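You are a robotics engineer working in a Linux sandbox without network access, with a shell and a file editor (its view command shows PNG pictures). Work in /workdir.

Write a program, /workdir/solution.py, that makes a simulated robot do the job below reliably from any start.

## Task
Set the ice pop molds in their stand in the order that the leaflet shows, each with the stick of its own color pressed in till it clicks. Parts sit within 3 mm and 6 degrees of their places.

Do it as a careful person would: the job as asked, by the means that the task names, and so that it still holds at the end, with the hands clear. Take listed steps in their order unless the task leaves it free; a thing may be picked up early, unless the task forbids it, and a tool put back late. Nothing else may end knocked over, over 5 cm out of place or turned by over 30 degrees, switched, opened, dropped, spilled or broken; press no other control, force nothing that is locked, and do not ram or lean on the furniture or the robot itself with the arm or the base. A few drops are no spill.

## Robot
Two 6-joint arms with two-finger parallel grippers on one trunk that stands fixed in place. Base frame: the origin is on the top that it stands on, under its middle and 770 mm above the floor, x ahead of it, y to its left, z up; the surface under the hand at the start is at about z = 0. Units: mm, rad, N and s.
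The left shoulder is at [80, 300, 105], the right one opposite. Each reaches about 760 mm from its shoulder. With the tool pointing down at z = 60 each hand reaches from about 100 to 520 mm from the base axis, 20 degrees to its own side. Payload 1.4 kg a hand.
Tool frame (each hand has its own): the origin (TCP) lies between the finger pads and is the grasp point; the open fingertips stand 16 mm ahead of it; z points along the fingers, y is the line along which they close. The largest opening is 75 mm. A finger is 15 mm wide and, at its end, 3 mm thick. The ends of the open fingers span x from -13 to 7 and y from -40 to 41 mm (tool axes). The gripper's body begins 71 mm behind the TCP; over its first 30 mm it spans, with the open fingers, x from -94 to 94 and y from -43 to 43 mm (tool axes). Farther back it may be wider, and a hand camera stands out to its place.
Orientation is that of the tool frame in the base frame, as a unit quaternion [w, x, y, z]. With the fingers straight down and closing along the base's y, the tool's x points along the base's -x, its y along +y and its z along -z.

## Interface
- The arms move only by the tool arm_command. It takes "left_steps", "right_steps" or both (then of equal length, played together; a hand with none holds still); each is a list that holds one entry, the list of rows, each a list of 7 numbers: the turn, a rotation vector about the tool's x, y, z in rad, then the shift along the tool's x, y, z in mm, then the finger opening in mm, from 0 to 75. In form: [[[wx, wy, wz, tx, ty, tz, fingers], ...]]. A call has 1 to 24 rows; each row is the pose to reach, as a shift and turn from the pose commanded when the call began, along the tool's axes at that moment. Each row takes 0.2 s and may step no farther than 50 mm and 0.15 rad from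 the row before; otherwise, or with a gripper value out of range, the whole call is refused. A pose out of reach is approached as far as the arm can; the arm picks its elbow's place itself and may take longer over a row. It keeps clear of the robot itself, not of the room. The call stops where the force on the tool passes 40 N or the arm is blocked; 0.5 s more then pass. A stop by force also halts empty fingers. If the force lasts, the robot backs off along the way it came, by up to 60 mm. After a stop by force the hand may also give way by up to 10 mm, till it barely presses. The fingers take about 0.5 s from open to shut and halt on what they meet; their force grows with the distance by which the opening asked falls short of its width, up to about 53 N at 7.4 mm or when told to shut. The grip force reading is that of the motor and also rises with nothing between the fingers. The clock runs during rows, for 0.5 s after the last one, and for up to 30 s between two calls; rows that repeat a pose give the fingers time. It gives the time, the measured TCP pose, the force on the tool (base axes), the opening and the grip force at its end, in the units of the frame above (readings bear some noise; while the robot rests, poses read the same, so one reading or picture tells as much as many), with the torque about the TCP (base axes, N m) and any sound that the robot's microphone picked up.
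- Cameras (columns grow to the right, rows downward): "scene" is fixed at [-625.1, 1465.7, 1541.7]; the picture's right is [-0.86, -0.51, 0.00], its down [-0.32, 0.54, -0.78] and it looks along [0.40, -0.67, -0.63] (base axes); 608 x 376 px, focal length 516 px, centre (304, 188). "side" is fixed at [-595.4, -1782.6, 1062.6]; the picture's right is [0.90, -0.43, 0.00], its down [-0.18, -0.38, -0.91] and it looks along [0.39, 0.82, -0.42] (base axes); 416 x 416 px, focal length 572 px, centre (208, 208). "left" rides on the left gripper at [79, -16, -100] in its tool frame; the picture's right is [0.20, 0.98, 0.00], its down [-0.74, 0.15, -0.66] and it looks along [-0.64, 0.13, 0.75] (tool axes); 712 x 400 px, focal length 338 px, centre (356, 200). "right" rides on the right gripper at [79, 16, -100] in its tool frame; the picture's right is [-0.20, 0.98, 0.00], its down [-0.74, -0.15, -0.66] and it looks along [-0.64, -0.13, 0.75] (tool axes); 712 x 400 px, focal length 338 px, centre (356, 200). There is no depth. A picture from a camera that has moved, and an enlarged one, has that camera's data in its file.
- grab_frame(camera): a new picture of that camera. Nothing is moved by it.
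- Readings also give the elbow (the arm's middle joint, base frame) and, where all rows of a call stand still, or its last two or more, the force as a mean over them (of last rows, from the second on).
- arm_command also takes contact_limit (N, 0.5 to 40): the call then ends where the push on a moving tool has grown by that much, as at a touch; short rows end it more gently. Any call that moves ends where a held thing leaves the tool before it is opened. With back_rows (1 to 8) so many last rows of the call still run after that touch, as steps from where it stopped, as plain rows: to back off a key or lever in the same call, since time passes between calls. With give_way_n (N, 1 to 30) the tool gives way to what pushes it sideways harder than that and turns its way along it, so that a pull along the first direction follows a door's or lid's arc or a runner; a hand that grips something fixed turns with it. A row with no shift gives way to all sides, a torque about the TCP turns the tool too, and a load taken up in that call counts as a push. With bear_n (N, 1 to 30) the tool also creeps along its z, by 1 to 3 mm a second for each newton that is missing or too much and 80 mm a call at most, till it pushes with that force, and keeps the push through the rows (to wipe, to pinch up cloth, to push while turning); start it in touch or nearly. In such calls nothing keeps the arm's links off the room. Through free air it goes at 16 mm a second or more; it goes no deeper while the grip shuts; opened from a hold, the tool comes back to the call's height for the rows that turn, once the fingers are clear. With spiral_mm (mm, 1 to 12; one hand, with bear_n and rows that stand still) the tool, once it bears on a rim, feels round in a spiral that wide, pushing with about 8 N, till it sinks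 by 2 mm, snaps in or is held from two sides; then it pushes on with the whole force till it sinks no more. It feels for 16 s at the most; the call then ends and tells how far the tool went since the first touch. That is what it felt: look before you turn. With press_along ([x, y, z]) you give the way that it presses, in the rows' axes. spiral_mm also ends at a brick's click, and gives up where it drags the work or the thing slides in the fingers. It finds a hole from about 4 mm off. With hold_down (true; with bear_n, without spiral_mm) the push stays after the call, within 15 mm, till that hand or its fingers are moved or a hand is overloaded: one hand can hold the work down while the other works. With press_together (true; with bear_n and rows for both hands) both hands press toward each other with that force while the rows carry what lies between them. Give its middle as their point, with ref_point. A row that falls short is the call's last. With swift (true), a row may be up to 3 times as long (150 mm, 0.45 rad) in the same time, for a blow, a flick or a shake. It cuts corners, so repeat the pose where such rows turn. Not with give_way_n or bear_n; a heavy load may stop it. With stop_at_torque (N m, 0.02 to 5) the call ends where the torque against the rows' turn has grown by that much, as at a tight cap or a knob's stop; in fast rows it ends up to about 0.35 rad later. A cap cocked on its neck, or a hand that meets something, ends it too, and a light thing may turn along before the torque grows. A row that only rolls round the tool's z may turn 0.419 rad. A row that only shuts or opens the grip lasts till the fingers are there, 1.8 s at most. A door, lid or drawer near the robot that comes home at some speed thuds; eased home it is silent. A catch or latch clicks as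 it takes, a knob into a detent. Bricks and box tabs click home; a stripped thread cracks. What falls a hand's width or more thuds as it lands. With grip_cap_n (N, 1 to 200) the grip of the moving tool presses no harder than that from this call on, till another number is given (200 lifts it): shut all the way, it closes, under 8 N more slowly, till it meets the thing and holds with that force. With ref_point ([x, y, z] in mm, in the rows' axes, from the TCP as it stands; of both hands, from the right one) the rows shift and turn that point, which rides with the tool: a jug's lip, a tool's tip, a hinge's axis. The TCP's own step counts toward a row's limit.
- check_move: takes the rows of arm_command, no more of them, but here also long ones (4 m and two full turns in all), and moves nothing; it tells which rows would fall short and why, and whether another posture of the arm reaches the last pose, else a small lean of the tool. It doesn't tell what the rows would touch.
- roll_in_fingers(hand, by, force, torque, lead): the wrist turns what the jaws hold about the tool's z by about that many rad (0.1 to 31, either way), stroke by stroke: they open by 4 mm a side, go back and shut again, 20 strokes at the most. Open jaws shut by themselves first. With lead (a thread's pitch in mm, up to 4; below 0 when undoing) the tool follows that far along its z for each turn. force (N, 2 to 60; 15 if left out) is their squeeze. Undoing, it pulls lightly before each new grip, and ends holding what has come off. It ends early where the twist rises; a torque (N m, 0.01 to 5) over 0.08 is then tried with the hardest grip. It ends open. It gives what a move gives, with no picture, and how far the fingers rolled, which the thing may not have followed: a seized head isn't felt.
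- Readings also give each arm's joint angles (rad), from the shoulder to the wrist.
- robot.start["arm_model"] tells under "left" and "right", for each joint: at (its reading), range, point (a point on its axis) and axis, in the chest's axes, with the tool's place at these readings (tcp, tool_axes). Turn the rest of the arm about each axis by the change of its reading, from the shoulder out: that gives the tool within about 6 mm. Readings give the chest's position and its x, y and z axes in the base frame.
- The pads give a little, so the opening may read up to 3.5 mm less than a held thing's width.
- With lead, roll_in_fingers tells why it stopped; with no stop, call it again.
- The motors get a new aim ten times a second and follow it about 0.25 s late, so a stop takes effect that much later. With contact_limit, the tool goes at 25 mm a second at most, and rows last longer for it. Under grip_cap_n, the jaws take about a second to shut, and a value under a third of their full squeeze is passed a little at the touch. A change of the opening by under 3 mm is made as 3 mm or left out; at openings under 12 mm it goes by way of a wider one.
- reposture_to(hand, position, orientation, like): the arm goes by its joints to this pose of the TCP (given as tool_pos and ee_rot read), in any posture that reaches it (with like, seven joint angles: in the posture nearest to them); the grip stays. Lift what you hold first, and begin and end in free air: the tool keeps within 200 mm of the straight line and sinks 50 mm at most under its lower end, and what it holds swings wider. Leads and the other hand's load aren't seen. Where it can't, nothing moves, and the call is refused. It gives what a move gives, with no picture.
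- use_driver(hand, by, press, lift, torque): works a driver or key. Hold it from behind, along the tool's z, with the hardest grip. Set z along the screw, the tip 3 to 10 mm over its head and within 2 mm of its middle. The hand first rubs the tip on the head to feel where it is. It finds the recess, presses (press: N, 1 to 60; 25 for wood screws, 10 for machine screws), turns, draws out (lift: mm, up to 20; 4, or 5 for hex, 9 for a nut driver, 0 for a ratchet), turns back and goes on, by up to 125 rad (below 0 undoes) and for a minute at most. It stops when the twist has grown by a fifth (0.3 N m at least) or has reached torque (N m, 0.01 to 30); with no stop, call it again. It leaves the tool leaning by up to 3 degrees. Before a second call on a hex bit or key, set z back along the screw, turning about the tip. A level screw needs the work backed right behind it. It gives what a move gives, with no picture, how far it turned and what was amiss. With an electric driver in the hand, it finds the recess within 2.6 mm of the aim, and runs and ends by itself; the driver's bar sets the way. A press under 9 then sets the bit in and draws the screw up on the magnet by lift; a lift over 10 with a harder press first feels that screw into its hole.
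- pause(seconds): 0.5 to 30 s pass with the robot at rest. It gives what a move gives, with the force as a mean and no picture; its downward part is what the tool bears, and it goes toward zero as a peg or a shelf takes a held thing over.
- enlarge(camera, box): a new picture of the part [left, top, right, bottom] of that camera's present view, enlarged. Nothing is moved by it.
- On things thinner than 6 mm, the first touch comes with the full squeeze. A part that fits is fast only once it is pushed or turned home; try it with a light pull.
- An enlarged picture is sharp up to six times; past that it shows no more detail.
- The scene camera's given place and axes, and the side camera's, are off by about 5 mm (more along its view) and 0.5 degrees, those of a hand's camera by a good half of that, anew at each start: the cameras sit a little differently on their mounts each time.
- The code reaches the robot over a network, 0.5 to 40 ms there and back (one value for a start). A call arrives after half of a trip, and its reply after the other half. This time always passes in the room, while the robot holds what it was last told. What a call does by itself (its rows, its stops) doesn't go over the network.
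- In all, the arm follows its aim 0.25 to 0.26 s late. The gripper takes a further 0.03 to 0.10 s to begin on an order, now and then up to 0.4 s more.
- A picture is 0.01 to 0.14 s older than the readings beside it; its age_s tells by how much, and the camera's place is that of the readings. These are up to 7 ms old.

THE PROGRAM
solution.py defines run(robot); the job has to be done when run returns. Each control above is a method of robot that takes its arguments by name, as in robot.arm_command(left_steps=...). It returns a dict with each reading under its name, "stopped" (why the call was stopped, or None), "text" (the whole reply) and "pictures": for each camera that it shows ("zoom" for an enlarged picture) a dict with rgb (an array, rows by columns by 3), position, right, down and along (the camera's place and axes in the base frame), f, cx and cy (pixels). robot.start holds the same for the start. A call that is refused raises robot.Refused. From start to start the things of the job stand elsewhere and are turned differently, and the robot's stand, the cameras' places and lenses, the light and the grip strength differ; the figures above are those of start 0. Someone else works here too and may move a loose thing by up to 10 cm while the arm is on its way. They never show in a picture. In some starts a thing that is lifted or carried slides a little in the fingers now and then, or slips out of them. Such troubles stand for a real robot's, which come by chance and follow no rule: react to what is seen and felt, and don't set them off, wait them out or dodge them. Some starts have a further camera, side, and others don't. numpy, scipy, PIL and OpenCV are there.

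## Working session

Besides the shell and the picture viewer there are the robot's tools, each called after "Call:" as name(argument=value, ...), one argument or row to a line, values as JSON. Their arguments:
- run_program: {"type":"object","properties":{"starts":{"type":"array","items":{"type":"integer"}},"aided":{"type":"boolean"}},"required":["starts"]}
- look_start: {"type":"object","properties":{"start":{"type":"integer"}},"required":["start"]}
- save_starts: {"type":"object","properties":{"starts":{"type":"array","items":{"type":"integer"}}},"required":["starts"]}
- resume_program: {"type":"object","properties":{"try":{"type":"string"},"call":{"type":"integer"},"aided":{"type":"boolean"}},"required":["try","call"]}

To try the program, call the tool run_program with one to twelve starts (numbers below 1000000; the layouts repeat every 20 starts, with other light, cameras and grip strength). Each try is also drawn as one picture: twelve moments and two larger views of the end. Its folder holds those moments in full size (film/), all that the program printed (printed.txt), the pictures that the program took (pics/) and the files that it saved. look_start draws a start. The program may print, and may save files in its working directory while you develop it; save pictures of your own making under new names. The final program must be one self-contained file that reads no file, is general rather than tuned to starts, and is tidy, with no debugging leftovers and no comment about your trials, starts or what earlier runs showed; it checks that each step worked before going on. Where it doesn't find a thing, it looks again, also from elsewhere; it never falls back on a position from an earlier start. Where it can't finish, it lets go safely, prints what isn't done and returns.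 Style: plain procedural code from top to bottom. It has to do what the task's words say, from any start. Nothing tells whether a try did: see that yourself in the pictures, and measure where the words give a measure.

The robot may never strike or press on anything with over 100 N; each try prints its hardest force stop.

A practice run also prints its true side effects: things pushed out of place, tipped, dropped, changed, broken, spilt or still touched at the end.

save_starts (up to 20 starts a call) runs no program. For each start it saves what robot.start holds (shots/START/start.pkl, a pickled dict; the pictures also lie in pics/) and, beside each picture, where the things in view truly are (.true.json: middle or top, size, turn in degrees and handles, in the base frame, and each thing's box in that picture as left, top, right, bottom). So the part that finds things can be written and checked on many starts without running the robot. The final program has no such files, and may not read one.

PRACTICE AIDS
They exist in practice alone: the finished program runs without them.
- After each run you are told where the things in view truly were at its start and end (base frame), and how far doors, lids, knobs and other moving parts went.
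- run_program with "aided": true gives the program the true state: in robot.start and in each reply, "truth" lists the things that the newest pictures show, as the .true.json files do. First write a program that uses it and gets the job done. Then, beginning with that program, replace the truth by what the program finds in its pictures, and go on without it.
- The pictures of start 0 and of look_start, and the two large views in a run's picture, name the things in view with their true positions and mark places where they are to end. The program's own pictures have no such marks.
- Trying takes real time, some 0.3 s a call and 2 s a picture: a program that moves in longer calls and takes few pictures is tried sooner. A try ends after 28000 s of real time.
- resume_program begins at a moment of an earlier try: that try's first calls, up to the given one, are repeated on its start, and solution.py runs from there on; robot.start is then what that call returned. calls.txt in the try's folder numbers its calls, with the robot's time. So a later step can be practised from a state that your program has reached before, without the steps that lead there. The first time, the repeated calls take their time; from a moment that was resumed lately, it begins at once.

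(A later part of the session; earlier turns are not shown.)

View /workdir/runs/048_start96/film.png

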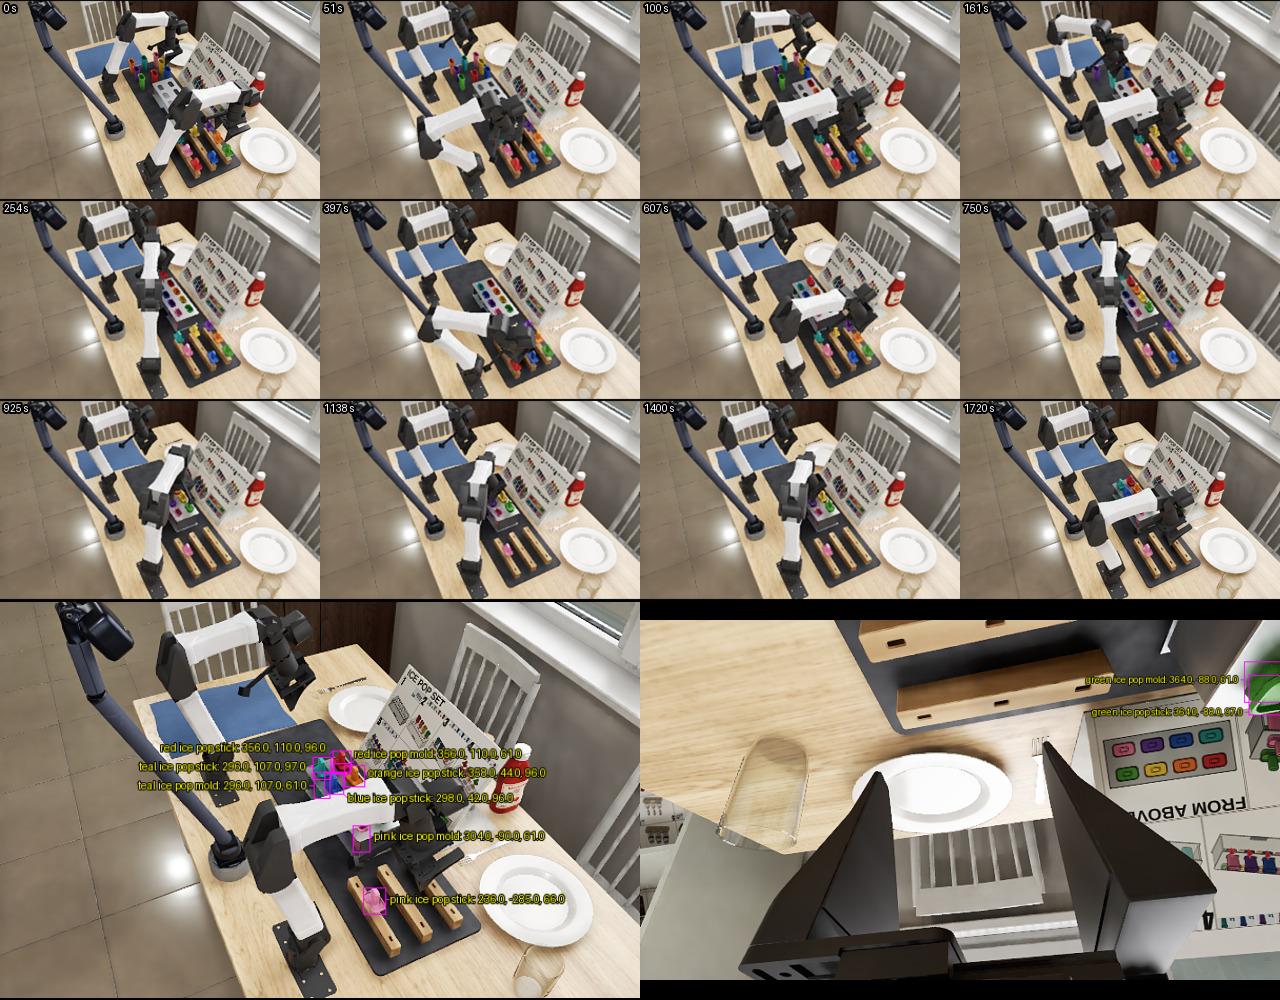

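```bash
cd /workdir && cat src/1_base.py src/2_arm.py src/5_move.py
```

```text
"""Set ice pop molds in their stand as the leaflet shows and click each one's stick in.

The hand cameras fit outline models to what they see. One Kalman filter holds the
things' poses together with each arm's reading errors, so moves are made in true
coordinates. Poses are 4 x 4 matrices; lengths are in mm.
"""
from itertools import combinations, product
from types import SimpleNamespace

import cv2
import numpy as np
from scipy.spatial import ConvexHull
from scipy.spatial.transform import Rotation

HANDS = {"left": 1, "right": -1}
JOINTS = [0, 1, 3, 4, 5, 6]
DEG = np.pi / 180
UP = np.array([0.0, 0.0, 1.0])

# Each colour's lowest hue, highest hue and least saturation, at three levels of brightness.
LEVELS = (0.3, 0.55, 0.9)
COLOURS = {
    "red": ((-7, -7, -8), (6, 7, 8), (0.35, 0.35, 0.35)),
    "orange": ((7, 9, 13), (24, 28, 43), (0.7, 0.64, 0.45)),
    "yellow": ((36, 37, 44), (57, 59, 66), (0.45, 0.42, 0.38)),
    "green": ((80, 80, 80), (136, 136, 136), (0.2, 0.2, 0.2)),
    "teal": ((154, 154, 154), (198, 198, 200), (0.22, 0.22, 0.22)),
    "blue": ((209, 209, 209), (237, 237, 235), (0.4, 0.4, 0.4)),
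    "purple": ((251, 250, 246), (303, 294, 281), (0.2, 0.2, 0.2)),
    "pink": ((310, 298, 282), (352, 352, 351), (0.2, 0.18, 0.13)),
}

# A part's frame lies in the middle of its top, y along its wide side, z up.
MAT_Z = 9.0
LENGTH = {"mold": 88.0, "stick": 106.0}
STANDING_Z = {"mold": MAT_Z + 88.0, "stick": MAT_Z + 110.0}
COLLAR = 10.0
TRAY = 45.0
MIDDLE = np.array([0.0, 0.0, -35.0])
# The turns, in degrees, in which a part comes to rest on a flat top.
RESTING = {"mold": [(0, 0, 0), (0, 86, 0), (85, 0, 0), (0, 180, 0)],
           "stick": [(0, 107, 0), (114, 0, 0)]}
PLATE_Z = MAT_Z + 86.0
HOLES = [np.array([x, y, 0.0]) for x in (30, -30) for y in (99, 33, -33, -99)]


class Trouble(Exception):
    """A step did not work out."""


# ---------------------------------------------------------------- geometry

def turn(vector):
    return cv2.Rodrigues(np.array(vector, float))[0]


def turn_vector(matrix):
    return Rotation.from_matrix(matrix).as_rotvec()


def pose(rotation=np.eye(3), place=(0, 0, 0)):
    result = np.eye(4)
    result[:3, :3], result[:3, 3] = rotation, place
    return result


def shift(x, y, z):
    return pose(place=(x, y, z))


def inverse(frame):
    return pose(frame[:3, :3].T, -frame[:3, :3].T @ frame[:3, 3])


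def carried(frame, points):
    return np.asarray(points, float) @ frame[:3, :3].T + frame[:3, 3]


def nudged(frame, change):
    """The frame shifted by change[:3] and turned about its origin by change[3:]."""
    return pose(turn(change[3:]) @ frame[:3, :3], frame[:3, 3] + change[:3])


def gap(start, end):
    """The change that nudges start onto end."""
    return np.r_[end[:3, 3] - start[:3, 3], turn_vector(end[:3, :3] @ start[:3, :3].T)]


def turned_about(frame, pivot, vector):
    rotation = turn(vector)
    return pose(rotation, pivot - rotation @ pivot) @ frame


def pointing(place, heading, tilt):
    """A tool pose whose fingers lean by tilt from straight down toward heading (degrees)."""
    down = np.diag([-1.0, 1.0, -1.0])
    return pose(turn([0, 0, heading * DEG]) @ turn([0, -tilt * DEG, 0]) @ down, place)


def lean_of(frame):
    return np.arccos(np.clip(frame[2, 2], -1, 1)) / DEG


def ring(depth, width, radius, z):
    """Corners of a rounded rectangle, counterclockwise."""
    angles = np.concatenate([np.linspace(k, k + 1, 5) for k in range(4)]) * np.pi / 2
    signs = np.repeat([(1, 1), (-1, 1), (-1, -1), (1, -1)], 5, axis=0)
    flat = signs * [depth / 2 - radius, width / 2 - radius]
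    flat = flat + radius * np.c_[np.cos(angles), np.sin(angles)]
    return np.c_[flat, np.full(20, z)]


def solid(*rings):
    return np.vstack([ring(*sizes) for sizes in rings])


# Each part is a list of convex solids.
SHAPES = {
    "mold": [
        solid((27.6, 47, 8, 0), (29, 49, 8.8, -1.5), (29, 49, 8.8, -COLLAR)),
        solid((24, 42.6, 7.7, -COLLAR), (17.7, 34.7, 4.6, -88)),
    ],
    "stick": [
        solid((8.8, 17.6, 4, 0), (12.2, 22, 4.4, -3), (12.2, 22, 4.4, -25), (11, 17, 3, -41)),
        solid((32, 52, 8.4, -36.7), (33, 53, 8.9, -38), (33, 53, 8.9, -41), (22, 42, 6, -TRAY)),
        solid((4, 11.7, 1, -TRAY), (4, 11.7, 1, -102), (3, 7, 1, -106)),
    ],
}
STAND_BOX = solid((120.6, 288.4, 6.5, 0), (120.6, 288.4, 6.5, MAT_Z - PLATE_Z))


def finger_solids(opening):
    """Both fingers as convex solids in the tool frame."""
    sections = [
        [(back, 0, z), (front, 0, z), (outer, thick, z), (back, 2, z)]
        for z, back, front, outer, thick in (
            (14.4, -5.3, 6.7, 6.7, 2.6), (-12.7, -26, 7, 7, 7.2),
            (-50.1, -48.8, 9, 2.4, 27), (-69, -60, 7.3, 7.3, 30.5))
    ]
    pieces = [np.vstack(sections[:2]), np.vstack(sections[1:])]
    return [(piece + [0, opening / 2, 0]) * [1, side, 1] for side in (1, -1) for piece in pieces]


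# ---------------------------------------------------------------- the arms and their errors

# Per arm: joint offsets, joint sag per N m, shift and turn of its foot, and of its camera.
ARM_SPREAD = np.r_[
    np.array([0.7, 0.7, 0.8, 2.5, 2.0, 2.5, 0.01, 0.07, 0.15, 0.2, 0.2, 0.01]) * DEG,
    15, 7, 8, 0.5 * DEG, DEG, 0.5 * DEG, 0.3, 0.3, 0.3, [0.35 * DEG] * 3]
ARM_SAG = np.array([0, 0.04, 0, 0.3, 0.25, 0]) * DEG
LINK_KG = np.array([1.3, 1.0, 0.4, 0.4, 0.7])
PLAY = np.r_[[0.6] * 3, [0.22 * DEG] * 3]
# Room kept at both ends of each joint's range; an arm at full stretch is read poorly.
JOINT_MARGIN = np.array([[0.05, 0.05, 0.55, 0.05, 0.05, 0.05], [-0.05] * 6]).T


def picture_pose(picture):
    axes = np.array([picture["right"], picture["down"], picture["along"]]).T
    return pose(Rotation.from_matrix(axes).as_matrix(), picture["position"])


def read_pose(reply, hand):
    rotation = Rotation.from_quat(np.roll(reply[hand + "_ee_rot"], -1))
    return pose(rotation.as_matrix(), reply[hand + "_tool_pos"])


def new_arm(start, hand, first_index):
    model = start["arm_model"][hand]
    chest = pose(np.array(start["chest axes"]).T, start["chest position"])
    axes = np.array(model["axis"])[JOINTS] @ chest[:3, :3].T
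    tool_axes = Rotation.from_matrix(np.array(model["tool_axes"]).T).as_matrix()
    stated_mount = inverse(read_pose(start, hand)) @ picture_pose(start["pictures"][hand])
    return SimpleNamespace(
        hand=hand, side=HANDS[hand], rest=np.array(model["at"])[JOINTS],
        limits=np.array(model["range"])[JOINTS] + JOINT_MARGIN,
        axes=axes / np.linalg.norm(axes, axis=1)[:, None],
        points=carried(chest, np.array(model["point"])[JOINTS]),
        tool=chest @ pose(tool_axes, model["tcp"]),
        stated_mount=stated_mount, mount=stated_mount,
        errors=np.r_[np.zeros(6), ARM_SAG, np.zeros(12)],
        index=np.arange(first_index, first_index + 24),
        opening=75.0, held=None, aim=None, parked=False, knows_stand=False)


def chain(arm, angles):
    """The tool pose at these joint angles, with each joint's axis and a point on it."""
    rotation, place, axes, points = np.eye(3), np.zeros(3), [], []
    for axis, point, angle in zip(arm.axes, arm.points, angles - arm.rest):
        axes.append(rotation @ axis)
        points.append(rotation @ point + place)
        rotation = rotation @ turn(axis * angle)
        place = points[-1] - rotation @ point
    return pose(rotation, place) @ arm.tool, np.array(axes), np.array(points)


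def gravity_torques(tool, axes, points):
    middles = np.array([(points[1] + points[2]) / 2, (points[2] + points[3]) / 2,
                        points[4], points[5], carried(tool, (-40, 0, -100))])
    beyond = np.triu(np.ones((6, 5)), -1) * LINK_KG
    levers = beyond @ middles - beyond.sum(1)[:, None] * points
    return (axes * np.cross(levers, -9.81e-3 * UP)).sum(1)


def true_tool(arm, angles, errors):
    torques = gravity_torques(*chain(arm, angles))
    tool = chain(arm, angles + errors[:6] + errors[6:12] * torques)[0]
    return shift(*errors[12:15]) @ turned_about(tool, arm.points[0], errors[15:18])


def true_mount(arm, errors):
    return pose(turn(errors[21:]), errors[18:21]) @ arm.mount


def camera_slopes(arm, angles):
    """How the camera's pose changes with each of the arm's errors."""
    tool, axes, points = chain(arm, angles)
    place = (tool @ arm.mount)[:3, 3]
    joints = np.c_[np.cross(axes, place - points), axes].T
    foot = np.eye(6)
    foot[:3, 3:] = np.cross(np.eye(3), place - points[0]).T
    sag = joints * gravity_torques(tool, axes, points)
    mount = np.kron(np.eye(2), tool[:3, :3])
    mount[:3, 3:] = np.cross(tool[:3, :3].T, place - tool[:3, 3]).T
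    return np.c_[joints, sag, foot, mount]


def solve_joints(arm, goal, errors=None):
    """Joint readings that give this pose as read or, with errors, in truth; None if none do."""
    angles = arm.rest.copy()
    offset = goal[:3, 3] - arm.points[0]
    angles[0] = np.arctan2(offset[1], offset[0]) * arm.axes[0, 2]
    wanted = goal
    for _ in range(1 if errors is None else 3):
        for _ in range(25):
            tool, axes, points = chain(arm, angles)
            miss = gap(tool, wanted) * [1, 1, 1, 200, 200, 200]
            if np.abs(miss).max() < 0.02:
                break
            slopes = np.c_[np.cross(axes, tool[:3, 3] - points), 200 * axes].T
            step = np.linalg.solve(slopes.T @ slopes + np.eye(6), slopes.T @ miss)
            angles += step * min(1, 0.4 / np.abs(step).max())
        else:
            return None
        if errors is not None:
            wanted = tool @ inverse(true_tool(arm, angles, errors)) @ goal
    return angles


def reach(arm, goal, room=0.0):
    """Joint readings for a true pose, or None where that leaves a joint too little room."""
    angles = solve_joints(arm, goal, arm.errors)
    if angles is None:
        return None
    inside = np.minimum(angles - arm.limits[:, 0], arm.limits[:, 1] - angles)
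    return angles if inside.min() > room else None


def lean_to_reach(arm, goal, pivot, most, ways=(0,)):
    """The goal leaned about pivot, no more than it takes to reach it; way 0 leans outward."""
    outward = (goal[:3, 3] - arm.points[0]) * [1, 1, 0]
    axis = np.cross(outward, UP) / np.linalg.norm(outward)
    for way in ways:
        for lean in np.arange(0, most + 0.1, 5 if way else 1.5):
            leaned = turned_about(goal, pivot, turn(way * DEG * UP) @ axis * lean * DEG)
            if reach(arm, leaned) is not None:
                return leaned
    return None


def joint_readings(job, arm, as_read=None):
    angles = solve_joints(arm, read_pose(job.reply, arm.hand) if as_read is None else as_read)
    return np.array(job.reply[arm.hand + "_joint angles"])[JOINTS] if angles is None else angles


def tool_now(job, arm):
    return true_tool(arm, joint_readings(job, arm), arm.errors)


# ---------------------------------------------------------------- moving

def skin(corners, spacing=7.0):
    """Points on the edges and across the faces of a convex solid."""
    pairs = corners[ConvexHull(corners, qhull_options="QJ").simplices]
    points = [np.linspace(a, b, 2 + int(np.linalg.norm(b - a) / spacing))
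              for triangle in pairs for a, b in zip(triangle, np.roll(triangle, 1, axis=0))]
    points = np.vstack([corners, *points])
    return points[np.unique(np.round(points / (spacing / 2)), axis=0, return_index=True)[1]]


def block(low, high):
    return np.array(np.meshgrid(*zip(low, high)), float).reshape(3, -1).T


# The hand with some room to spare, in the tool frame; a finger's inner face lies at y = 0.
FINGER_CUTS = [block((back, 0, z), (front, thick, z)) for z, back, front, thick in (
    (14.4, -6, 7, 2.6), (-12.7, -30, 8, 8), (-33, -63, 12, 22), (-69, -72, 12, 35))]
FINGER_SKIN = np.vstack([skin(np.vstack(pair)) for pair in zip(FINGER_CUTS, FINGER_CUTS[1:])])
BODY_SKIN = np.vstack([skin(block((-99, -48, -101), (62, 48, -66)), 20),
                       skin(block((62, -38, -128), (101, 38, -83)), 14),
                       skin(block((-45, -45, -220), (45, 45, -101)), 35)])
RAIL = block((-15, -40, MAT_Z - STANDING_Z["stick"]), (15, 40, -73))  # Under a standing stick.
PART_SKINS = {kind: np.vstack([skin(piece) for piece in solids]) for kind, solids in SHAPES.items()}


def hand_points(opening):
    finger = FINGER_SKIN + [0, opening / 2, 0]
    return np.vstack([finger, finger * [1, -1, 1], BODY_SKIN])


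def load_points(arm):
    """Points of the hand and of what it holds, in the tool frame."""
    points = hand_points(arm.opening if arm.held is None else arm.held.width)
    if arm.held is None:
        return points
    return np.vstack([points, carried(arm.held.pose, PART_SKINS[arm.held.name[1]])])


def clearance(job, points, ignored=None, floor=MAT_Z):
    """The least distance of the points from the floor, the sticks' rails and the mapped things."""
    least = points[:, 2].min() - floor
    points = points[points[:, 2] < 200]
    obstacles = [(frame, [RAIL]) for frame in job.rails.values()]
    obstacles += [(frame, [STAND_BOX] if name == "stand" else SHAPES[name[1]])
                  for name, frame in job.things.items() if name != ignored]
    for frame, solids in obstacles if len(points) else ():
        local = carried(inverse(frame), points)
        for piece in solids:
            outside = np.maximum(np.maximum(piece.min(0) - local, local - piece.max(0)), 0)
            least = min(least, np.sqrt((outside ** 2).sum(1).min()))
    return least


def tip_of(arm):
    """The leading point of the hand or of what it holds, in the tool frame."""
    if arm.held is None:
        return np.array([0.0, 0.0, 15.0])
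    return carried(arm.held.pose, (0, 0, -LENGTH[arm.held.name[1]]))


def between(start, end, pivot, step=30.0):
    """Poses after start up to end, along which the tool's point pivot runs straight."""
    way, twist = carried(end, pivot) - carried(start, pivot), gap(start, end)[3:]
    length = np.linalg.norm(way) + np.linalg.norm(twist) * np.linalg.norm(pivot)
    count = int(max(length / step, np.linalg.norm(twist) / 0.11)) + 1
    return [shift(*(share * way)) @ turned_about(start, carried(start, pivot), share * twist)
            for share in np.arange(1, count + 1) / count]


def rows_from(arm, start, path):
    """The rows that lead from the joint readings start through those of the path."""
    steps = [inverse(chain(arm, start)[0]) @ chain(arm, angles)[0] for angles in path]
    return np.array([[*turn_vector(step[:3, :3]), *step[:3, 3], arm.opening]
                     for step in steps]).tolist()


def send(job, arm, rows, **options):
    """Run rows; False if the arm was stopped or fell short."""
    arm.parked = False
    try:
        job.reply = job.robot.arm_command(**{arm.hand + "_steps": [rows]}, **options)
    except job.robot.Refused as refusal:
        raise Trouble(f"a move was refused: {refusal}")
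    job.snaps += "snap" in str(job.reply.get("heard"))
    went = not job.reply["stopped"] and "out of reach" not in job.reply["text"]
    if not went:
        arm.aim = None
    if arm.held is not None and (finger_gap(job, arm) < arm.held.width - 7
                                 or "left the tool" in str(job.reply["stopped"])):
        job.last_seen[arm.held.name] = (tool_now(job, arm) @ arm.held.pose)[:3, 3]
        arm.held = None
        raise Trouble("it slipped out of the fingers")
    return went


def finger_gap(job, arm):
    return job.reply[arm.hand + "_gripper_width"]


def run_path(job, arm, path, start=None):
    """Go through joint readings; False if the arm was stopped or fell short.

    Without a start the rows count from the arm as it is read, which makes up for its lag.
    """
    steps = [joint_readings(job, arm) if start is None else start]
    for angles in path:
        way = gap(chain(arm, steps[-1])[0], chain(arm, angles)[0])
        count = int(max(np.linalg.norm(way[:3]) / 40, np.linalg.norm(way[3:]) / 0.12)) + 1
        steps += list(np.linspace(steps[-1], angles, count + 1)[1:])
    for first in range(0, len(steps) - 1, 24):
        piece = steps[first + 1:first + 25]
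        if not send(job, arm, rows_from(arm, steps[first], piece)):
            return False
        arm.aim = piece[-1]
    return True


def straight_path(arm, poses, step):
    """Joint readings along straight lines through true poses."""
    if any(frame is None for frame in poses):
        raise Trouble("a pose is out of reach")
    path = [solve_joints(arm, frame, arm.errors) for start, end in zip(poses, poses[1:])
            for frame in between(start, end, tip_of(arm), step)]
    if any(angles is None for angles in path):
        raise Trouble("a pose is out of reach")
    return path


def move(job, arm, *goals, step=30.0):
    return run_path(job, arm, straight_path(arm, [tool_now(job, arm), *goals], step))


def relax(job, arm):
    """Take the arm's aim back to where it stands, so that it pushes on nothing."""
    if arm.aim is not None:
        run_path(job, arm, np.linspace(arm.aim, joint_readings(job, arm), 3)[1:], arm.aim)


def settle(job, arm, goal, within=0.8):
    """Make up for the joints' friction till the tip is at its goal."""
    for _ in range(5):
        now = tool_now(job, arm)
        miss = np.linalg.norm(carried(goal, tip_of(arm)) - carried(now, tip_of(arm)))
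        if miss < within and np.linalg.norm(gap(now, goal)[3:]) < DEG:
            break
        if not move(job, arm, goal):
            raise Trouble("the hand was stopped")


def set_fingers(job, arm, opening, **options):
    arm.opening = opening
    send(job, arm, [[0, 0, 0, 0, 0, 0, opening]], **options)


def raised(arm, frame, height=0):
    """The pose with its tip at this height or above, leaned if reach asks for it."""
    frame = shift(0, 0, max(0, height - carried(frame, tip_of(arm))[2])) @ frame
    ways = (0,) if arm.held is None else (0, 180, 90, -90)
    return lean_to_reach(arm, frame, carried(frame, tip_of(arm)), 40, ways)


def backed(frame, distance):
    """The pose moved level toward the camera's side, from where it shows what lay under it."""
    way = (frame[:3, 0] - frame[:3, 2]) * [1, 1, 0]
    return shift(*(distance * way / np.linalg.norm(way))) @ frame


def way_across(arm, start, end):
    """Joint readings along a straight line or, where that leaves a joint's range, by the joints."""
    path = [reach(arm, frame, -0.04) for frame in [start] + between(start, end, tip_of(arm), 15)]
    if any(angles is None for angles in path):
        return list(np.linspace(path[0], path[-1], 31))
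    return path


def travel(job, arm, goal):
    """Go up, across and down to the goal, high enough to clear all things."""
    if goal is None:
        raise Trouble("a pose is out of reach")
    start, points = tool_now(job, arm), load_points(arm)
    tips = np.array([carried(frame, tip_of(arm)) for frame in (start, goal)])
    lowest = max(tips[:, 2].min(), 110 if np.ptp(tips[:, :2], axis=0).max() > 60 else 0)
    margins = (20, 9) if arm.held is not None and lowest >= 110 else (9,)
    for margin, height in product(margins, np.arange(lowest, max(lowest, 200) + 1, 10)):
        up, down = (raised(arm, frame, height) for frame in (start, goal))
        if up is None or down is None:
            continue
        across = way_across(arm, up, down)
        tools = [true_tool(arm, angles, arm.errors) for angles in across]
        if all(clearance(job, carried(tool, points)) > margin for tool in tools):
            path = (straight_path(arm, [start, up], 25) + across[2:-1:2] + across[-1:]
                    + straight_path(arm, [down, goal], 25))
            if not run_path(job, arm, path):
                raise Trouble("the hand was stopped on its way")
            return
    raise Trouble("there is no free way")


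def robot_agrees(job, arm, *goals):
    """Ask the robot whether its arm can take these poses without meeting its own body."""
    path = [None if goal is None else reach(arm, goal, -0.04) for goal in goals]
    if any(angles is None for angles in path):
        return False
    take_turn(job, arm)
    start = joint_readings(job, arm)
    count = int(np.abs(path[0] - start).max()) + 1
    rows = rows_from(arm, start, [*np.linspace(start, path[0], count + 1)[1:], *path[1:]])
    try:
        return "fall short" not in job.robot.check_move(**{arm.hand + "_steps": [rows]})["text"]
    except job.robot.Refused:
        return False


def park(job, arm):
    if not arm.parked:
        travel(job, arm, raised(arm, pointing((290, arm.side * 320, 195), 0, 20)))
        arm.parked = True


def take_turn(job, arm):
    """Clear the middle for this arm."""
    for other in job.arms.values():
        if other is not arm:
            park(job, other)


def nearest_arms(job, place):
    return sorted(job.arms.values(), key=lambda arm: np.linalg.norm(arm.points[0] - place))
```

```bash
cd /workdir && cat src/7_handle.py
```

```text
# ---------------------------------------------------------------- choosing a grip

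# Tilts of the fingers against a part's axis.
TILTS = [*np.arange(10, 45, 2.5), *range(45, 121, 5), *range(-120, 10, 10)]
# Where on a part's axis it may be held, where that point lies between the pads, a cost, and tilts.
GRIP_POINTS = {
    "mold": [(-5, (-1.5, 0, 7), 0, TILTS), (-5, (0, 0, 12), 200, TILTS),
             (-40, (-1.5, 0, 7), 300, TILTS), (-3, (0, 0, 12), 350, range(-20, 41, 10)),
             (-72, (-1.5, 0, 7), 400, range(130, 231, 10))],
    "stick": [(-14, (-2, 0, 4), 0, TILTS), (-16, (0, 0, 9), 200, TILTS),
              (-20, (0, 0, 11), 300, TILTS), (-85, (0, 0, 7), 400, range(60, 301, 10))],
}
# Turns of the fingers against the part's wide side, and their costs.
ASKEW = {"mold": {0: 0, 90: 30}, "stick": {0: 0, 15: 7, -15: 7, 25: 13, -25: 13, 90: 40}}
# Ways into a seat, the best first: height of letting go, joint room, the part's turns and leans.
ENTRIES = {
    "mold": [(8, 0.05, [0], [0]), (30, 0.05, [0], [0])],
    "stick": [(8, 0.3, [0], [0]), (8, 0.18, [0], [0]), (8, 0.05, [0], [0]),
              (30, 0.1, [0, 30, -30, 60, -60, 90], [0, 12, -12])],
}
MOUTH = {"mold": COLLAR, "stick": TRAY}
INSIDE = 46  # A stick this near its seat sticks in its mold, and would lift it.
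HALF_TURN = np.diag([-1.0, -1.0, 1.0, 1.0])


def seat_of(job, name):
    """Where a part belongs."""
    seat = job.things["stand"] @ shift(*(HOLES[job.order.index(name[0])] + COLLAR * UP))
    if name[1] == "stick":
        mold = job.things.get(twin_of(name), seat)
        seat = (mold if mold[:3, 0] @ seat[:3, 0] > 0 else mold @ HALF_TURN) @ shift(0, 0, TRAY)
    return seat


def remember_seated(job, name):
    if name[1] == "mold":
        remember_on(job, name, seat_of(job, name), "stand", spread_of(0.4, 0.1, 0.2, 0.7))
    else:
        remember_on(job, name, seat_of(job, name), twin_of(name), spread_of(0.7, 0.5, 0.7, 1.5))


def in_seat(job, name, frame, up, across):
    """Whether a part at this pose stands no farther than that from its seat."""
    offset = inverse(seat_of(job, name)) @ frame
    return offset[2, 3] < up and np.linalg.norm(offset[:2, 3]) < across and lean_of(offset) < 30


def grips(kind):
    """Ways to hold a part, the best first: tool poses in its frame, and the width held."""
    found = []
    for height, pad, base_cost, tilts in GRIP_POINTS[kind]:
        girth = PART_SKINS[kind][np.abs(PART_SKINS[kind][:, 2] - height) < 7]
        for askew, cost in ASKEW[kind].items():
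            for tilt in tilts:
                plain = askew % 90 == 0 and tilt % 10 == 0
                for heading in (askew, askew + 180) if plain or not base_cost else ():
                    rotation = pointing((0, 0, 0), heading, tilt)[:3, :3]
                    found.append(SimpleNamespace(
                        kind=kind, pose=pose(rotation, height * UP - rotation @ pad), plain=plain,
                        width=np.ptp(girth @ rotation[:, 1]),
                        cost=base_cost + cost + max(tilt - 20, min(80 - 4 * tilt, 70 - tilt / 2))))
    return sorted(found, key=lambda grip: grip.cost)


def has_room(job, arm, tool, opening, ignored, room, floor=MAT_Z):
    """Whether the hand, opened this far, fits at a pose and the arm gets there."""
    if any(np.abs(gap(tool, other) * [1, 1, 1, 80, 80, 80]).max() < 12 for other in job.blocked):
        return False
    return (tool[2, 2] < 0.1 and carried(tool, BODY_SKIN)[:, 2].min() > MAT_Z + 3
            and clearance(job, carried(tool, hand_points(opening)), ignored, floor) > 2
            and reach(arm, tool, room) is not None)


def hover(tool):
    return shift(0, 0, 36) @ tool @ shift(0, 0, -14)


def fits_at(job, arm, grip, frame, ignored=None, room=0.05):
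    """Whether a grip can be taken on a part at this pose, which may lie off the mat."""
    tool = frame @ grip.pose
    floor = np.clip(carried(frame, PART_SKINS[grip.kind])[:, 2].min(), 0, MAT_Z) - 1
    return all(has_room(job, arm, goal, grip.width + 20, ignored, room, floor)
               for goal in (tool, hover(tool)))


def agreed_at(job, arm, grip, frame):
    tool = frame @ grip.pose
    return robot_agrees(job, arm, raised(arm, tool, tool[2, 3] + 90), shift(0, 0, -8) @ tool)


def seating_turn(job, name, arm, grip, height, room, spins, leans):
    """A turn of the part about its seat's mouth with which this grip can enter, or None."""
    inside = in_seat(job, name, job.things[name], INSIDE, 15)
    for lean, spin, half in product(leans, spins, (0, 180)):
        flip = turned_about(pose(turn((spin + half) * DEG * UP)), -MOUTH[name[1]] * UP,
                            turn(spin * DEG * UP)[:, 1] * lean * DEG)
        frame = seat_of(job, name) @ flip @ shift(0, 0, height)
        if inside and frame[:3, 0] @ job.things[name][:3, 0] < 0:
            continue
        if has_room(job, arm, frame @ grip.pose, grip.width + 9, name, room) and agreed_at(
                job, arm, grip, frame):
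            return flip
    return None


def plan_seating(job, name):
    """An arm and a grip that suit the part both where it is and at its seat, or None."""
    frame = job.things[name]
    holds = [(arm, grip) for grip in grips(name[1]) for arm in nearest_arms(job, frame[:3, 3])]
    for entry in ENTRIES[name[1]]:
        for arm, grip in list(holds):
            if not fits_at(job, arm, grip, frame):
                holds = [hold for hold in holds if hold[0] is not arm or hold[1] is not grip]
                continue
            flip = seating_turn(job, name, arm, grip, *entry)
            if flip is not None and agreed_at(job, arm, grip, frame):
                return arm, grip, flip, entry[0]
    return None


def resting_poses(job, name):
    """Poses in which a part could be put down on the mat beside the stand, clear of all else."""
    points = PART_SKINS[name[1]]
    spots = [(-110, y, 0) for y in range(-130, 171, 60)]
    spots += [(x, y, 0) for x in (-100, -35, 30) for y in (230, 290, 350)]
    spots = sorted(carried(job.things["stand"], spots),
                   key=lambda spot: np.linalg.norm(spot - job.things[name][:3, 3]))
    rests = []
    for attitude in RESTING[name[1]][:3]:
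        for spot in spots:
            for heading in np.arange(0, 360, 30) * DEG:
                rotation = turn(heading * UP) @ turn(np.array(attitude) * DEG)
                frame = pose(rotation, spot - rotation @ MIDDLE)
                frame[2, 3] += MAT_Z - carried(frame, points)[:, 2].min()
                if clearance(job, carried(shift(0, 0, 12) @ frame, points), name) > 10:
                    rests.append(frame)
    return rests


def first_match(job, name, holds, frames):
    """The first of these holds and part poses that suit each other, or None."""
    for frame, (arm, grip) in product(frames, holds):
        for target in (frame, frame @ HALF_TURN):
            if fits_at(job, arm, grip, target, name, 0.12) and agreed_at(job, arm, grip, target):
                return arm, grip, target
    return None


def plan_turning(job, name):
    """An arm, a grip and a pose to put the part down in, from which it is seated sooner."""
    frame, rests = job.things[name], resting_poses(job, name)
    holds = [(arm, grip) for grip in grips(name[1]) if grip.plain
             for arm in nearest_arms(job, frame[:3, 3])]
    now = [hold for hold in holds if fits_at(job, *hold, frame) and agreed_at(job, *hold, frame)]
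    later = [hold for hold in holds
             if now and seating_turn(job, name, *hold, *ENTRIES[name[1]][-1]) is not None]
    for moves_left in (2, 1, 0):
        useful = []
        for rest in rests if later else ():
            if first_match(job, name, later, [rest]):
                plan = first_match(job, name, now, [rest])
                if plan:
                    return plan
                useful.append(rest)
        useful = useful[::len(useful) // 12 + 1] if moves_left else []
        later = [hold for hold in holds if first_match(job, name, [hold], useful)]
    job.stuck.add(name)
    raise Trouble("no grip suits it")


# ---------------------------------------------------------------- taking and placing parts

SQUEEZE = {"mold": 18, "stick": 200}
STIFFNESS = np.array([80.0, 80, 80, 10, 10, 10])  # N m per rad


def check_part(job, arm, name):
    view = look(job, arm)
    DBG(job, arm, 'check', view=view, seen=view.seen.get(name), err=terr(job, name))
    share, count = view.seen.get(name, (0, 0))
    before = {other: frame[:3, 3] for other, frame in job.things.items()}
    if count > 12 and share < 0.35:
        forget(job, name)
    update_parts(job, arm, view)
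    if any(other not in job.things or np.linalg.norm(job.things[other][:3, 3] - place) > 6
           for other, place in before.items()):
        raise Trouble("something is not where it was")


def pick(job, arm, name, grip):
    def goal():
        return job.things[name] @ grip.pose

    take_turn(job, arm)
    arm.opening = grip.width + 20
    travel(job, arm, raised(arm, hover(goal())))
    check_part(job, arm, name)
    went = move(job, arm, shift(0, 0, 25) @ goal(), goal(), step=15)
    if not went or np.linalg.norm(gap(tool_now(job, arm), goal())[:3]) > 11:
        job.blocked.append(goal())
        forget(job, name)
        raise Trouble("the hand was stopped")
    check_part(job, arm, name)
    settle(job, arm, goal(), 1.2)
    set_fingers(job, arm, 0, grip_cap_n=SQUEEZE[name[1]])
    frame = job.things[name]
    forget(job, name)
    if abs(finger_gap(job, arm) - grip.width) > 4.5:
        set_fingers(job, arm, grip.width + 20)
        raise Trouble("the fingers missed it")
    arm.held = SimpleNamespace(name=name, width=grip.width, source=frame, snaps=job.snaps,
                               pose=inverse(tool_now(job, arm)) @ frame, flip=np.eye(4))


def lift(job, arm, height):
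    if not move(job, arm, raised(arm, shift(0, 0, height) @ tool_now(job, arm)), step=14):
        raise Trouble("the lift was stopped")


def let_go(job, arm, extra):
    """Open by extra and draw the hand straight up."""
    held, arm.held = arm.held, None
    job.last_seen[held.name] = carried(tool_now(job, arm) @ held.pose, MIDDLE)
    set_fingers(job, arm, held.width + extra)
    lift(job, arm, 42)


def put_down(job, arm, target):
    """Set the held part down; if it meets an edge on the way, try a little to the side."""
    goal = target @ inverse(arm.held.pose)
    travel(job, arm, raised(arm, shift(0, 0, 42) @ goal))
    for aside in (0, 1.5, -1.5, 3, -3):
        aim = shift(*(aside * target[:3, 0])) @ goal
        settle(job, arm, raised(arm, shift(0, 0, 38) @ aim))
        move(job, arm, shift(0, 0, 2) @ aim, step=10)
        DBG(job, arm, 'put', aside=aside, left=tool_now(job, arm)[2, 3] - goal[2, 3])
        if tool_now(job, arm)[2, 3] < goal[2, 3] + 14:
            break
    let_go(job, arm, 15)


def look_at_load(job, arm):
    """See whether the part has slid in the fingers, and update the map from the same picture."""
    view, held = take_view(job, arm), arm.held
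    mold = held.name[0], "mold"
    twin = part_hulls(view, view.camera, mold, job.things[mold]) if mold in job.things else ()
    from_hand = [altered(view, camera=view.mount)]

    def edges_in(view, frame, span):
        return part_edges(job, view, view.camera, held.name, frame, span, view.fingers, twin, True)

    share = fit_body(from_hand, held.pose, spread_of(0.4, 0.4, 0.3, 0.3), edges_in, (4, 3, 3))[0]
    best = max(share + 0.1, 0.6), held.pose
    slid = np.diag(np.array([3, 0.7, 3, DEG, 5 * DEG, DEG]) ** 2)
    slid[3:, 3:] += np.outer(held.pose[:3, 2], held.pose[:3, 2]) * (4 * DEG) ** 2
    for swing in (0, -12, 12, -25, 25):
        if best[0] < 0.9:
            start = turned_about(held.pose, 5 * UP, (0, swing * DEG, 0))
            fit = fit_body(from_hand, start, slid, edges_in, WIDE[2:])
            best = max(best, fit, key=lambda fit: fit[0])
    DBG(job, arm, 'held', view=view, tight=share, best=best[0], change=gap(held.pose, best[1]) * [1, 1, 1, 57, 57, 57])
    held.pose = best[1]
    paint(view.hidden, part_hulls(view, view.mount, held.name, held.pose, True), 4)
    track(job, arm, view)
    DBG(job, arm, 'inhand', err=terr(job, held.name, arm), stand=view.seen.get('stand'), mold=view.seen.get(mold), support=stand_support(job, view))
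    return view


def check_stand(job, arm, view):
    """Make sure that the stand, and the mold that a stick is to enter, are where they were."""
    mold = arm.held.name[0], "mold"
    share, count = view.seen.get(mold, (0, 0))
    if stand_missed(job, view):
        job.stand_moved = True
        raise Trouble("the stand is not where it was")
    if count > 12 and share < 0.1:
        forget(job, mold)
        raise Trouble("its mold is gone")


def over_seat(job, arm, height, twist=0):
    """The tool pose that holds the part this far above its seat, leaned about the mouth."""
    seat = seat_of(job, arm.held.name) @ arm.held.flip @ pose(turn(twist * DEG * UP))
    mouth = carried(seat, (0, 0, -MOUTH[arm.held.name[1]]))
    goal = lean_to_reach(arm, seat @ shift(0, 0, height) @ inverse(arm.held.pose), mouth, 24)
    if goal is None:
        raise Trouble("its seat is out of reach")
    return goal


def height_over_seat(job, arm):
    return (inverse(seat_of(job, arm.held.name)) @ tool_now(job, arm) @ arm.held.pose)[2, 3]


def enter_seat(job, arm, last, enough):
    """Carry the part over its seat and lower it to last above it, or at least to enough."""
    kind = arm.held.name[1]
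    depth = LENGTH[kind] - MOUTH[kind]
    for _ in range(4):
        travel(job, arm, raised(arm, backed(over_seat(job, arm, depth + 24), 45)))
        check_stand(job, arm, look_at_load(job, arm))
        travel(job, arm, over_seat(job, arm, depth + 20))
        settle(job, arm, over_seat(job, arm, depth + 6), 1.2)
        move(job, arm, over_seat(job, arm, depth - 14), step=12)
        DBG(job, arm, 'entered', h=height_over_seat(job, arm) - depth, err=terr(job, arm.held.name, arm))
        if height_over_seat(job, arm) < depth - 4:
            move(job, arm, *[over_seat(job, arm, height)
                             for height in np.linspace(depth - 24, last, 5)], step=12)
        DBG(job, arm, 'lowered', h=height_over_seat(job, arm), err=terr(job, arm.held.name, arm))
        if height_over_seat(job, arm) > last + 4:
            relax(job, arm)
        if height_over_seat(job, arm) < enough:
            return
        lift(job, arm, depth + 24 - height_over_seat(job, arm))
    raise Trouble("it does not go in")


def bearing(job, arm, height, force, twist=0):
    """Joint aims that push the stick down: each soft joint is aimed beyond by what it will give."""
    angles = reach(arm, over_seat(job, arm, height, twist))
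    tool, axes, points = chain(arm, angles)
    spot = carried(tool @ arm.held.pose, (0, 0, -TRAY))
    return angles + np.cross(axes, spot - points) @ -UP * force / 1000 / STIFFNESS


def clicked(job, arm):
    """Whether a click was heard since the held stick has been down at its seat."""
    if height_over_seat(job, arm) > 14:
        arm.held.snaps = job.snaps
    return job.snaps > arm.held.snaps


def press(job, arm, force):
    """Push the stick on by up to 10 mm and, once down, twist it to and fro; gives the way made."""
    height = max(height_over_seat(job, arm), 0)
    first, last = bearing(job, arm, height, 0), bearing(job, arm, max(height - 10, 0), force)
    went = run_path(job, arm, [*np.linspace(first, last, 8), last])
    DBG(job, arm, 'press %d 0' % force, h0=height, h=height_over_seat(job, arm), F=job.reply[arm.hand + '_force'], heard=job.reply.get('heard'), stop=job.reply['stopped'], truth=tru(job.reply, arm.held.name))
    for twist in (2, 4, 1, -2, -4, -1) if height < 3 and force > 20 else ():
        if went and not clicked(job, arm):
            went = run_path(job, arm, [bearing(job, arm, 0, force, twist)], arm.aim)
            DBG(job, arm, 'press %d %d' % (force, twist), h=height_over_seat(job, arm), F=job.reply[arm.hand + '_force'], heard=job.reply.get('heard'), stop=job.reply['stopped'], truth=tru(job.reply, arm.held.name))
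            if went and clicked(job, arm):
                run_path(job, arm, [bearing(job, arm, 0, force / 2)], arm.aim)
    relax(job, arm)
    return height - max(height_over_seat(job, arm), 0)


def centre_plug(job, arm):
    """If the stick's plug is just over its mold's mouth, or caught on the rim, guide it in."""
    offset = inverse(seat_of(job, arm.held.name)) @ tool_now(job, arm) @ arm.held.pose
    aside = np.linalg.norm(carried(offset, -TRAY * UP)[:2])
    if offset[2, 3] < 13 and (offset[2, 3] > 5 or aside > 4.5):
        DBG(job, arm, 'centre', h=offset[2, 3], aside=aside)
        settle(job, arm, over_seat(job, arm, 8))
        move(job, arm, over_seat(job, arm, 0), step=5)
        relax(job, arm)


def press_till_click(job, arm, strongest):
    force = 10
    for _ in range(16):
        if not clicked(job, arm):
            centre_plug(job, arm)
        if clicked(job, arm) or force > strongest:
            break
        low = height_over_seat(job, arm) < 3
        way = press(job, arm, force)
        if low or (way < 4 and height_over_seat(job, arm) > 3):
            force += 6
    if not clicked(job, arm):
        raise Trouble("it does not click")


def check_seat(job, arm, name):
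    """See from close by, and if need be from farther back, that the part is at its seat."""
    remember_seated(job, name)
    for back in (0, 30, 30):
        if back:
            travel(job, arm, raised(arm, backed(tool_now(job, arm), back)))
        view = look(job, arm)
        DBG(job, arm, 'seated', view=view, seen=view.seen.get(name), err=terr(job, name))
        if confirmed(view, name, 15):
            job.done.add(name)
            return
    forget(job, name)
    raise Trouble("it is not seen at its seat")


def seat_part(job, name, attempt):
    """Bring a part to its seat or, if no grip suits that yet, into a better pose."""
    plan = plan_seating(job, name)
    if plan is None:
        arm, grip, target = plan_turning(job, name)
        DBG(job, arm, '!! turning %s %s' % name, hand=arm.hand, tilt=180 - lean_of(grip.pose), cost=grip.cost, target=fmt(target), tool=fmt(target @ grip.pose))
        pick(job, arm, name, grip)
        lift(job, arm, 42)
        put_down(job, arm, target)
        return
    arm, grip, flip, height = plan
    DBG(job, arm, '== %s %s' % name, hand=arm.hand, tilt=180 - lean_of(grip.pose), askew=yaw(grip.pose), width=grip.width, height=height, flip=yaw(flip), cost=grip.cost)
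    pick(job, arm, name, grip)
    arm.held.flip, source = flip, arm.held.source
    if name[1] == "mold" or not in_seat(job, name, source, INSIDE, 15):
        lift(job, arm, 42)
        enter_seat(job, arm, height, height + 7 if name[1] == "mold" else INSIDE)
    if name[1] == "mold":
        let_go(job, arm, 9)
        check_seat(job, arm, name)
    elif height > 8 or lean_of(source) > 30:
        let_go(job, arm, 20)
    else:
        press_till_click(job, arm, 28 + 6 * min(attempt, 2))
        job.clicked.add(name)
        let_go(job, arm, 20)
        check_seat(job, arm, name)


# ---------------------------------------------------------------- the job

def put_back(job, arm):
    """Put the held part where it came from or, failing that, on whatever lies under it."""
    if lean_of(arm.held.source) > 30:
        job.blocked.append(arm.held.source @ inverse(arm.held.pose))
    try:
        put_down(job, arm, arm.held.source)
    except Trouble:
        if arm.held is not None:
            goal = tool_now(job, arm)
            while (clearance(job, carried(goal, load_points(arm))) > 3
                   and solve_joints(arm, shift(0, 0, -2) @ goal, arm.errors) is not None):
                goal = shift(0, 0, -2) @ goal
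            move(job, arm, goal, step=10)
            let_go(job, arm, 15)


def get_clear(job):
    """After trouble, put back what a hand still holds, unless that is in its seat, and go up."""
    for arm in job.arms.values():
        if not arm.parked:
            relax(job, arm)
            if arm.held is not None:
                frame = tool_now(job, arm) @ arm.held.pose
                if "stand" in job.things and in_seat(job, arm.held.name, frame, 50, 25):
                    let_go(job, arm, 15)
                else:
                    put_back(job, arm)
            if tool_now(job, arm)[2, 3] < 180:
                lift(job, arm, 180 - tool_now(job, arm)[2, 3])
            set_fingers(job, arm, 75)


def attempted(step, job, *details):
    """Run a step; if it or a fit in it fails, bring the hands to safety and give False."""
    try:
        step(job, *details)
        return True
    except (Trouble, ValueError, cv2.error) as trouble:
        DBG(job, None, '!! %s %s: %r' % (step.__name__, details[:1] if details and isinstance(details[0], tuple) else '', trouble), stop=str(job.reply['stopped'])[:70], truth=details and isinstance(details[0], tuple) and tru(job.reply, details[0]))
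        if details and details[0] in NAMES:
            job.troubles[details[0]] = trouble
        if step is not get_clear:
            attempted(get_clear, job)
        return False


def wake(job, arm):
    """Raise a hand and find its camera's place, if need be before other backgrounds."""
    picture = job.robot.start["pictures"][arm.hand]
    for x in (380, 300, 220):
        known = calibrate_mount(arm, picture, finger_gap(job, arm))
        move(job, arm, pointing((x, 300 * arm.side, 195), 0, 25))
        if known:
            break
        picture = job.robot.grab_frame(camera=arm.hand)["pictures"][arm.hand]
    arm.parked = True


def prepare(job):
    """Map the table and read the leaflet."""
    for arm in job.arms.values():
        attempted(wake, job, arm)
    if attempted(map_table, job) and job.readings:
        job.order = list(max(set(job.readings), key=job.readings.count))


def inspect(job):
    """Look at the stand from both sides: it may have been moved, or parts may be gone from it."""
    views = []
    if job.stand_moved and "stand" in job.things:
        remember_stand(job, job.things["stand"])
    for arm in job.arms.values():
        take_turn(job, arm)
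        travel(job, arm, raised(arm, pointing((255, arm.side * 70, 225), arm.side * -20, 25)))
        views.append(look(job, arm))
        DBG(job, arm, 'inspect', view=views[-1], support=stand_support(job, views[-1]), low={n: v for n, v in views[-1].seen.items() if v[0] < 0.55})
    job.stand_moved = "stand" not in job.things or any(stand_missed(job, view) for view in views)
    if job.stand_moved:
        map_table(job)
        return
    for name in list(job.done):
        gone = any(missed(view, name) for view in views) and not any(
            confirmed(view, name, 15) for view in views)
        if gone and (name[1] == "stick" or not near_twin(job, name)):
            DBG(job, None, '!! gone %s %s' % name)
            forget(job, name)


def complete_map(job, name):
    """Look for the things that are off the map, since they may be in the way."""
    if job.stand_moved and not attempted(inspect, job):
        return
    for other in [name] + [other for other in NAMES[1:] if other not in job.lost]:
        if other not in job.things and not attempted(search, job, other):
            job.lost.add(other)


def is_due(job, name):
    return name not in job.done and (name[1] == "mold" or twin_of(name) in job.done)


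def do_part(job, name):
    """Try till a part is in its seat; give up for now if it isn't found or can't be held."""
    job.stuck.discard(name)
    for attempt in range(8):
        if is_due(job, name) and name not in job.stuck:
            complete_map(job, name)
        if job.stand_moved or name not in job.things or name in job.stuck or not is_due(job, name):
            return
        needs_click = name[1] == "stick" and name not in job.clicked
        if not needs_click and in_seat(job, name, job.things[name], 4, 4):
            remember_seated(job, name)
            job.done.add(name)
        else:
            attempted(seat_part, job, name, attempt)


def do_parts(job, names):
    """Seat the parts in this order, and leave out those that fail."""
    failed = set()
    for _ in range(2 * len(names)):
        due = [name for name in names if is_due(job, name) and name not in failed]
        if due and "stand" in job.things:
            do_part(job, due[0])
            if is_due(job, due[0]):
                failed.add(due[0])


def report(job):
    undone = [name for name in NAMES[1:] if name not in job.done]
    if not job.order:
        print("Nothing is done: the stand or the leaflet's plan was not found.")
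    elif not undone:
        print("All molds stand in the leaflet's order, and every stick has clicked.")
    for name in undone if job.order else ():
        reason = f": {job.troubles[name]}" if name in job.troubles else ""
        print(f"Not done: the {name[0]} {name[1]}{reason}.")


def run(robot):
    job = new_job(robot)
    prepare(job)
    if job.order:
        molds = [(colour, "mold") for colour in job.order]
        sticks = [(colour, "stick") for colour in job.order]
        do_parts(job, molds)
        do_parts(job, molds + sticks)
        attempted(inspect, job)
        do_parts(job, molds + sticks)
    for arm in job.arms.values():
        attempted(park, job, arm)
    report(job)
```

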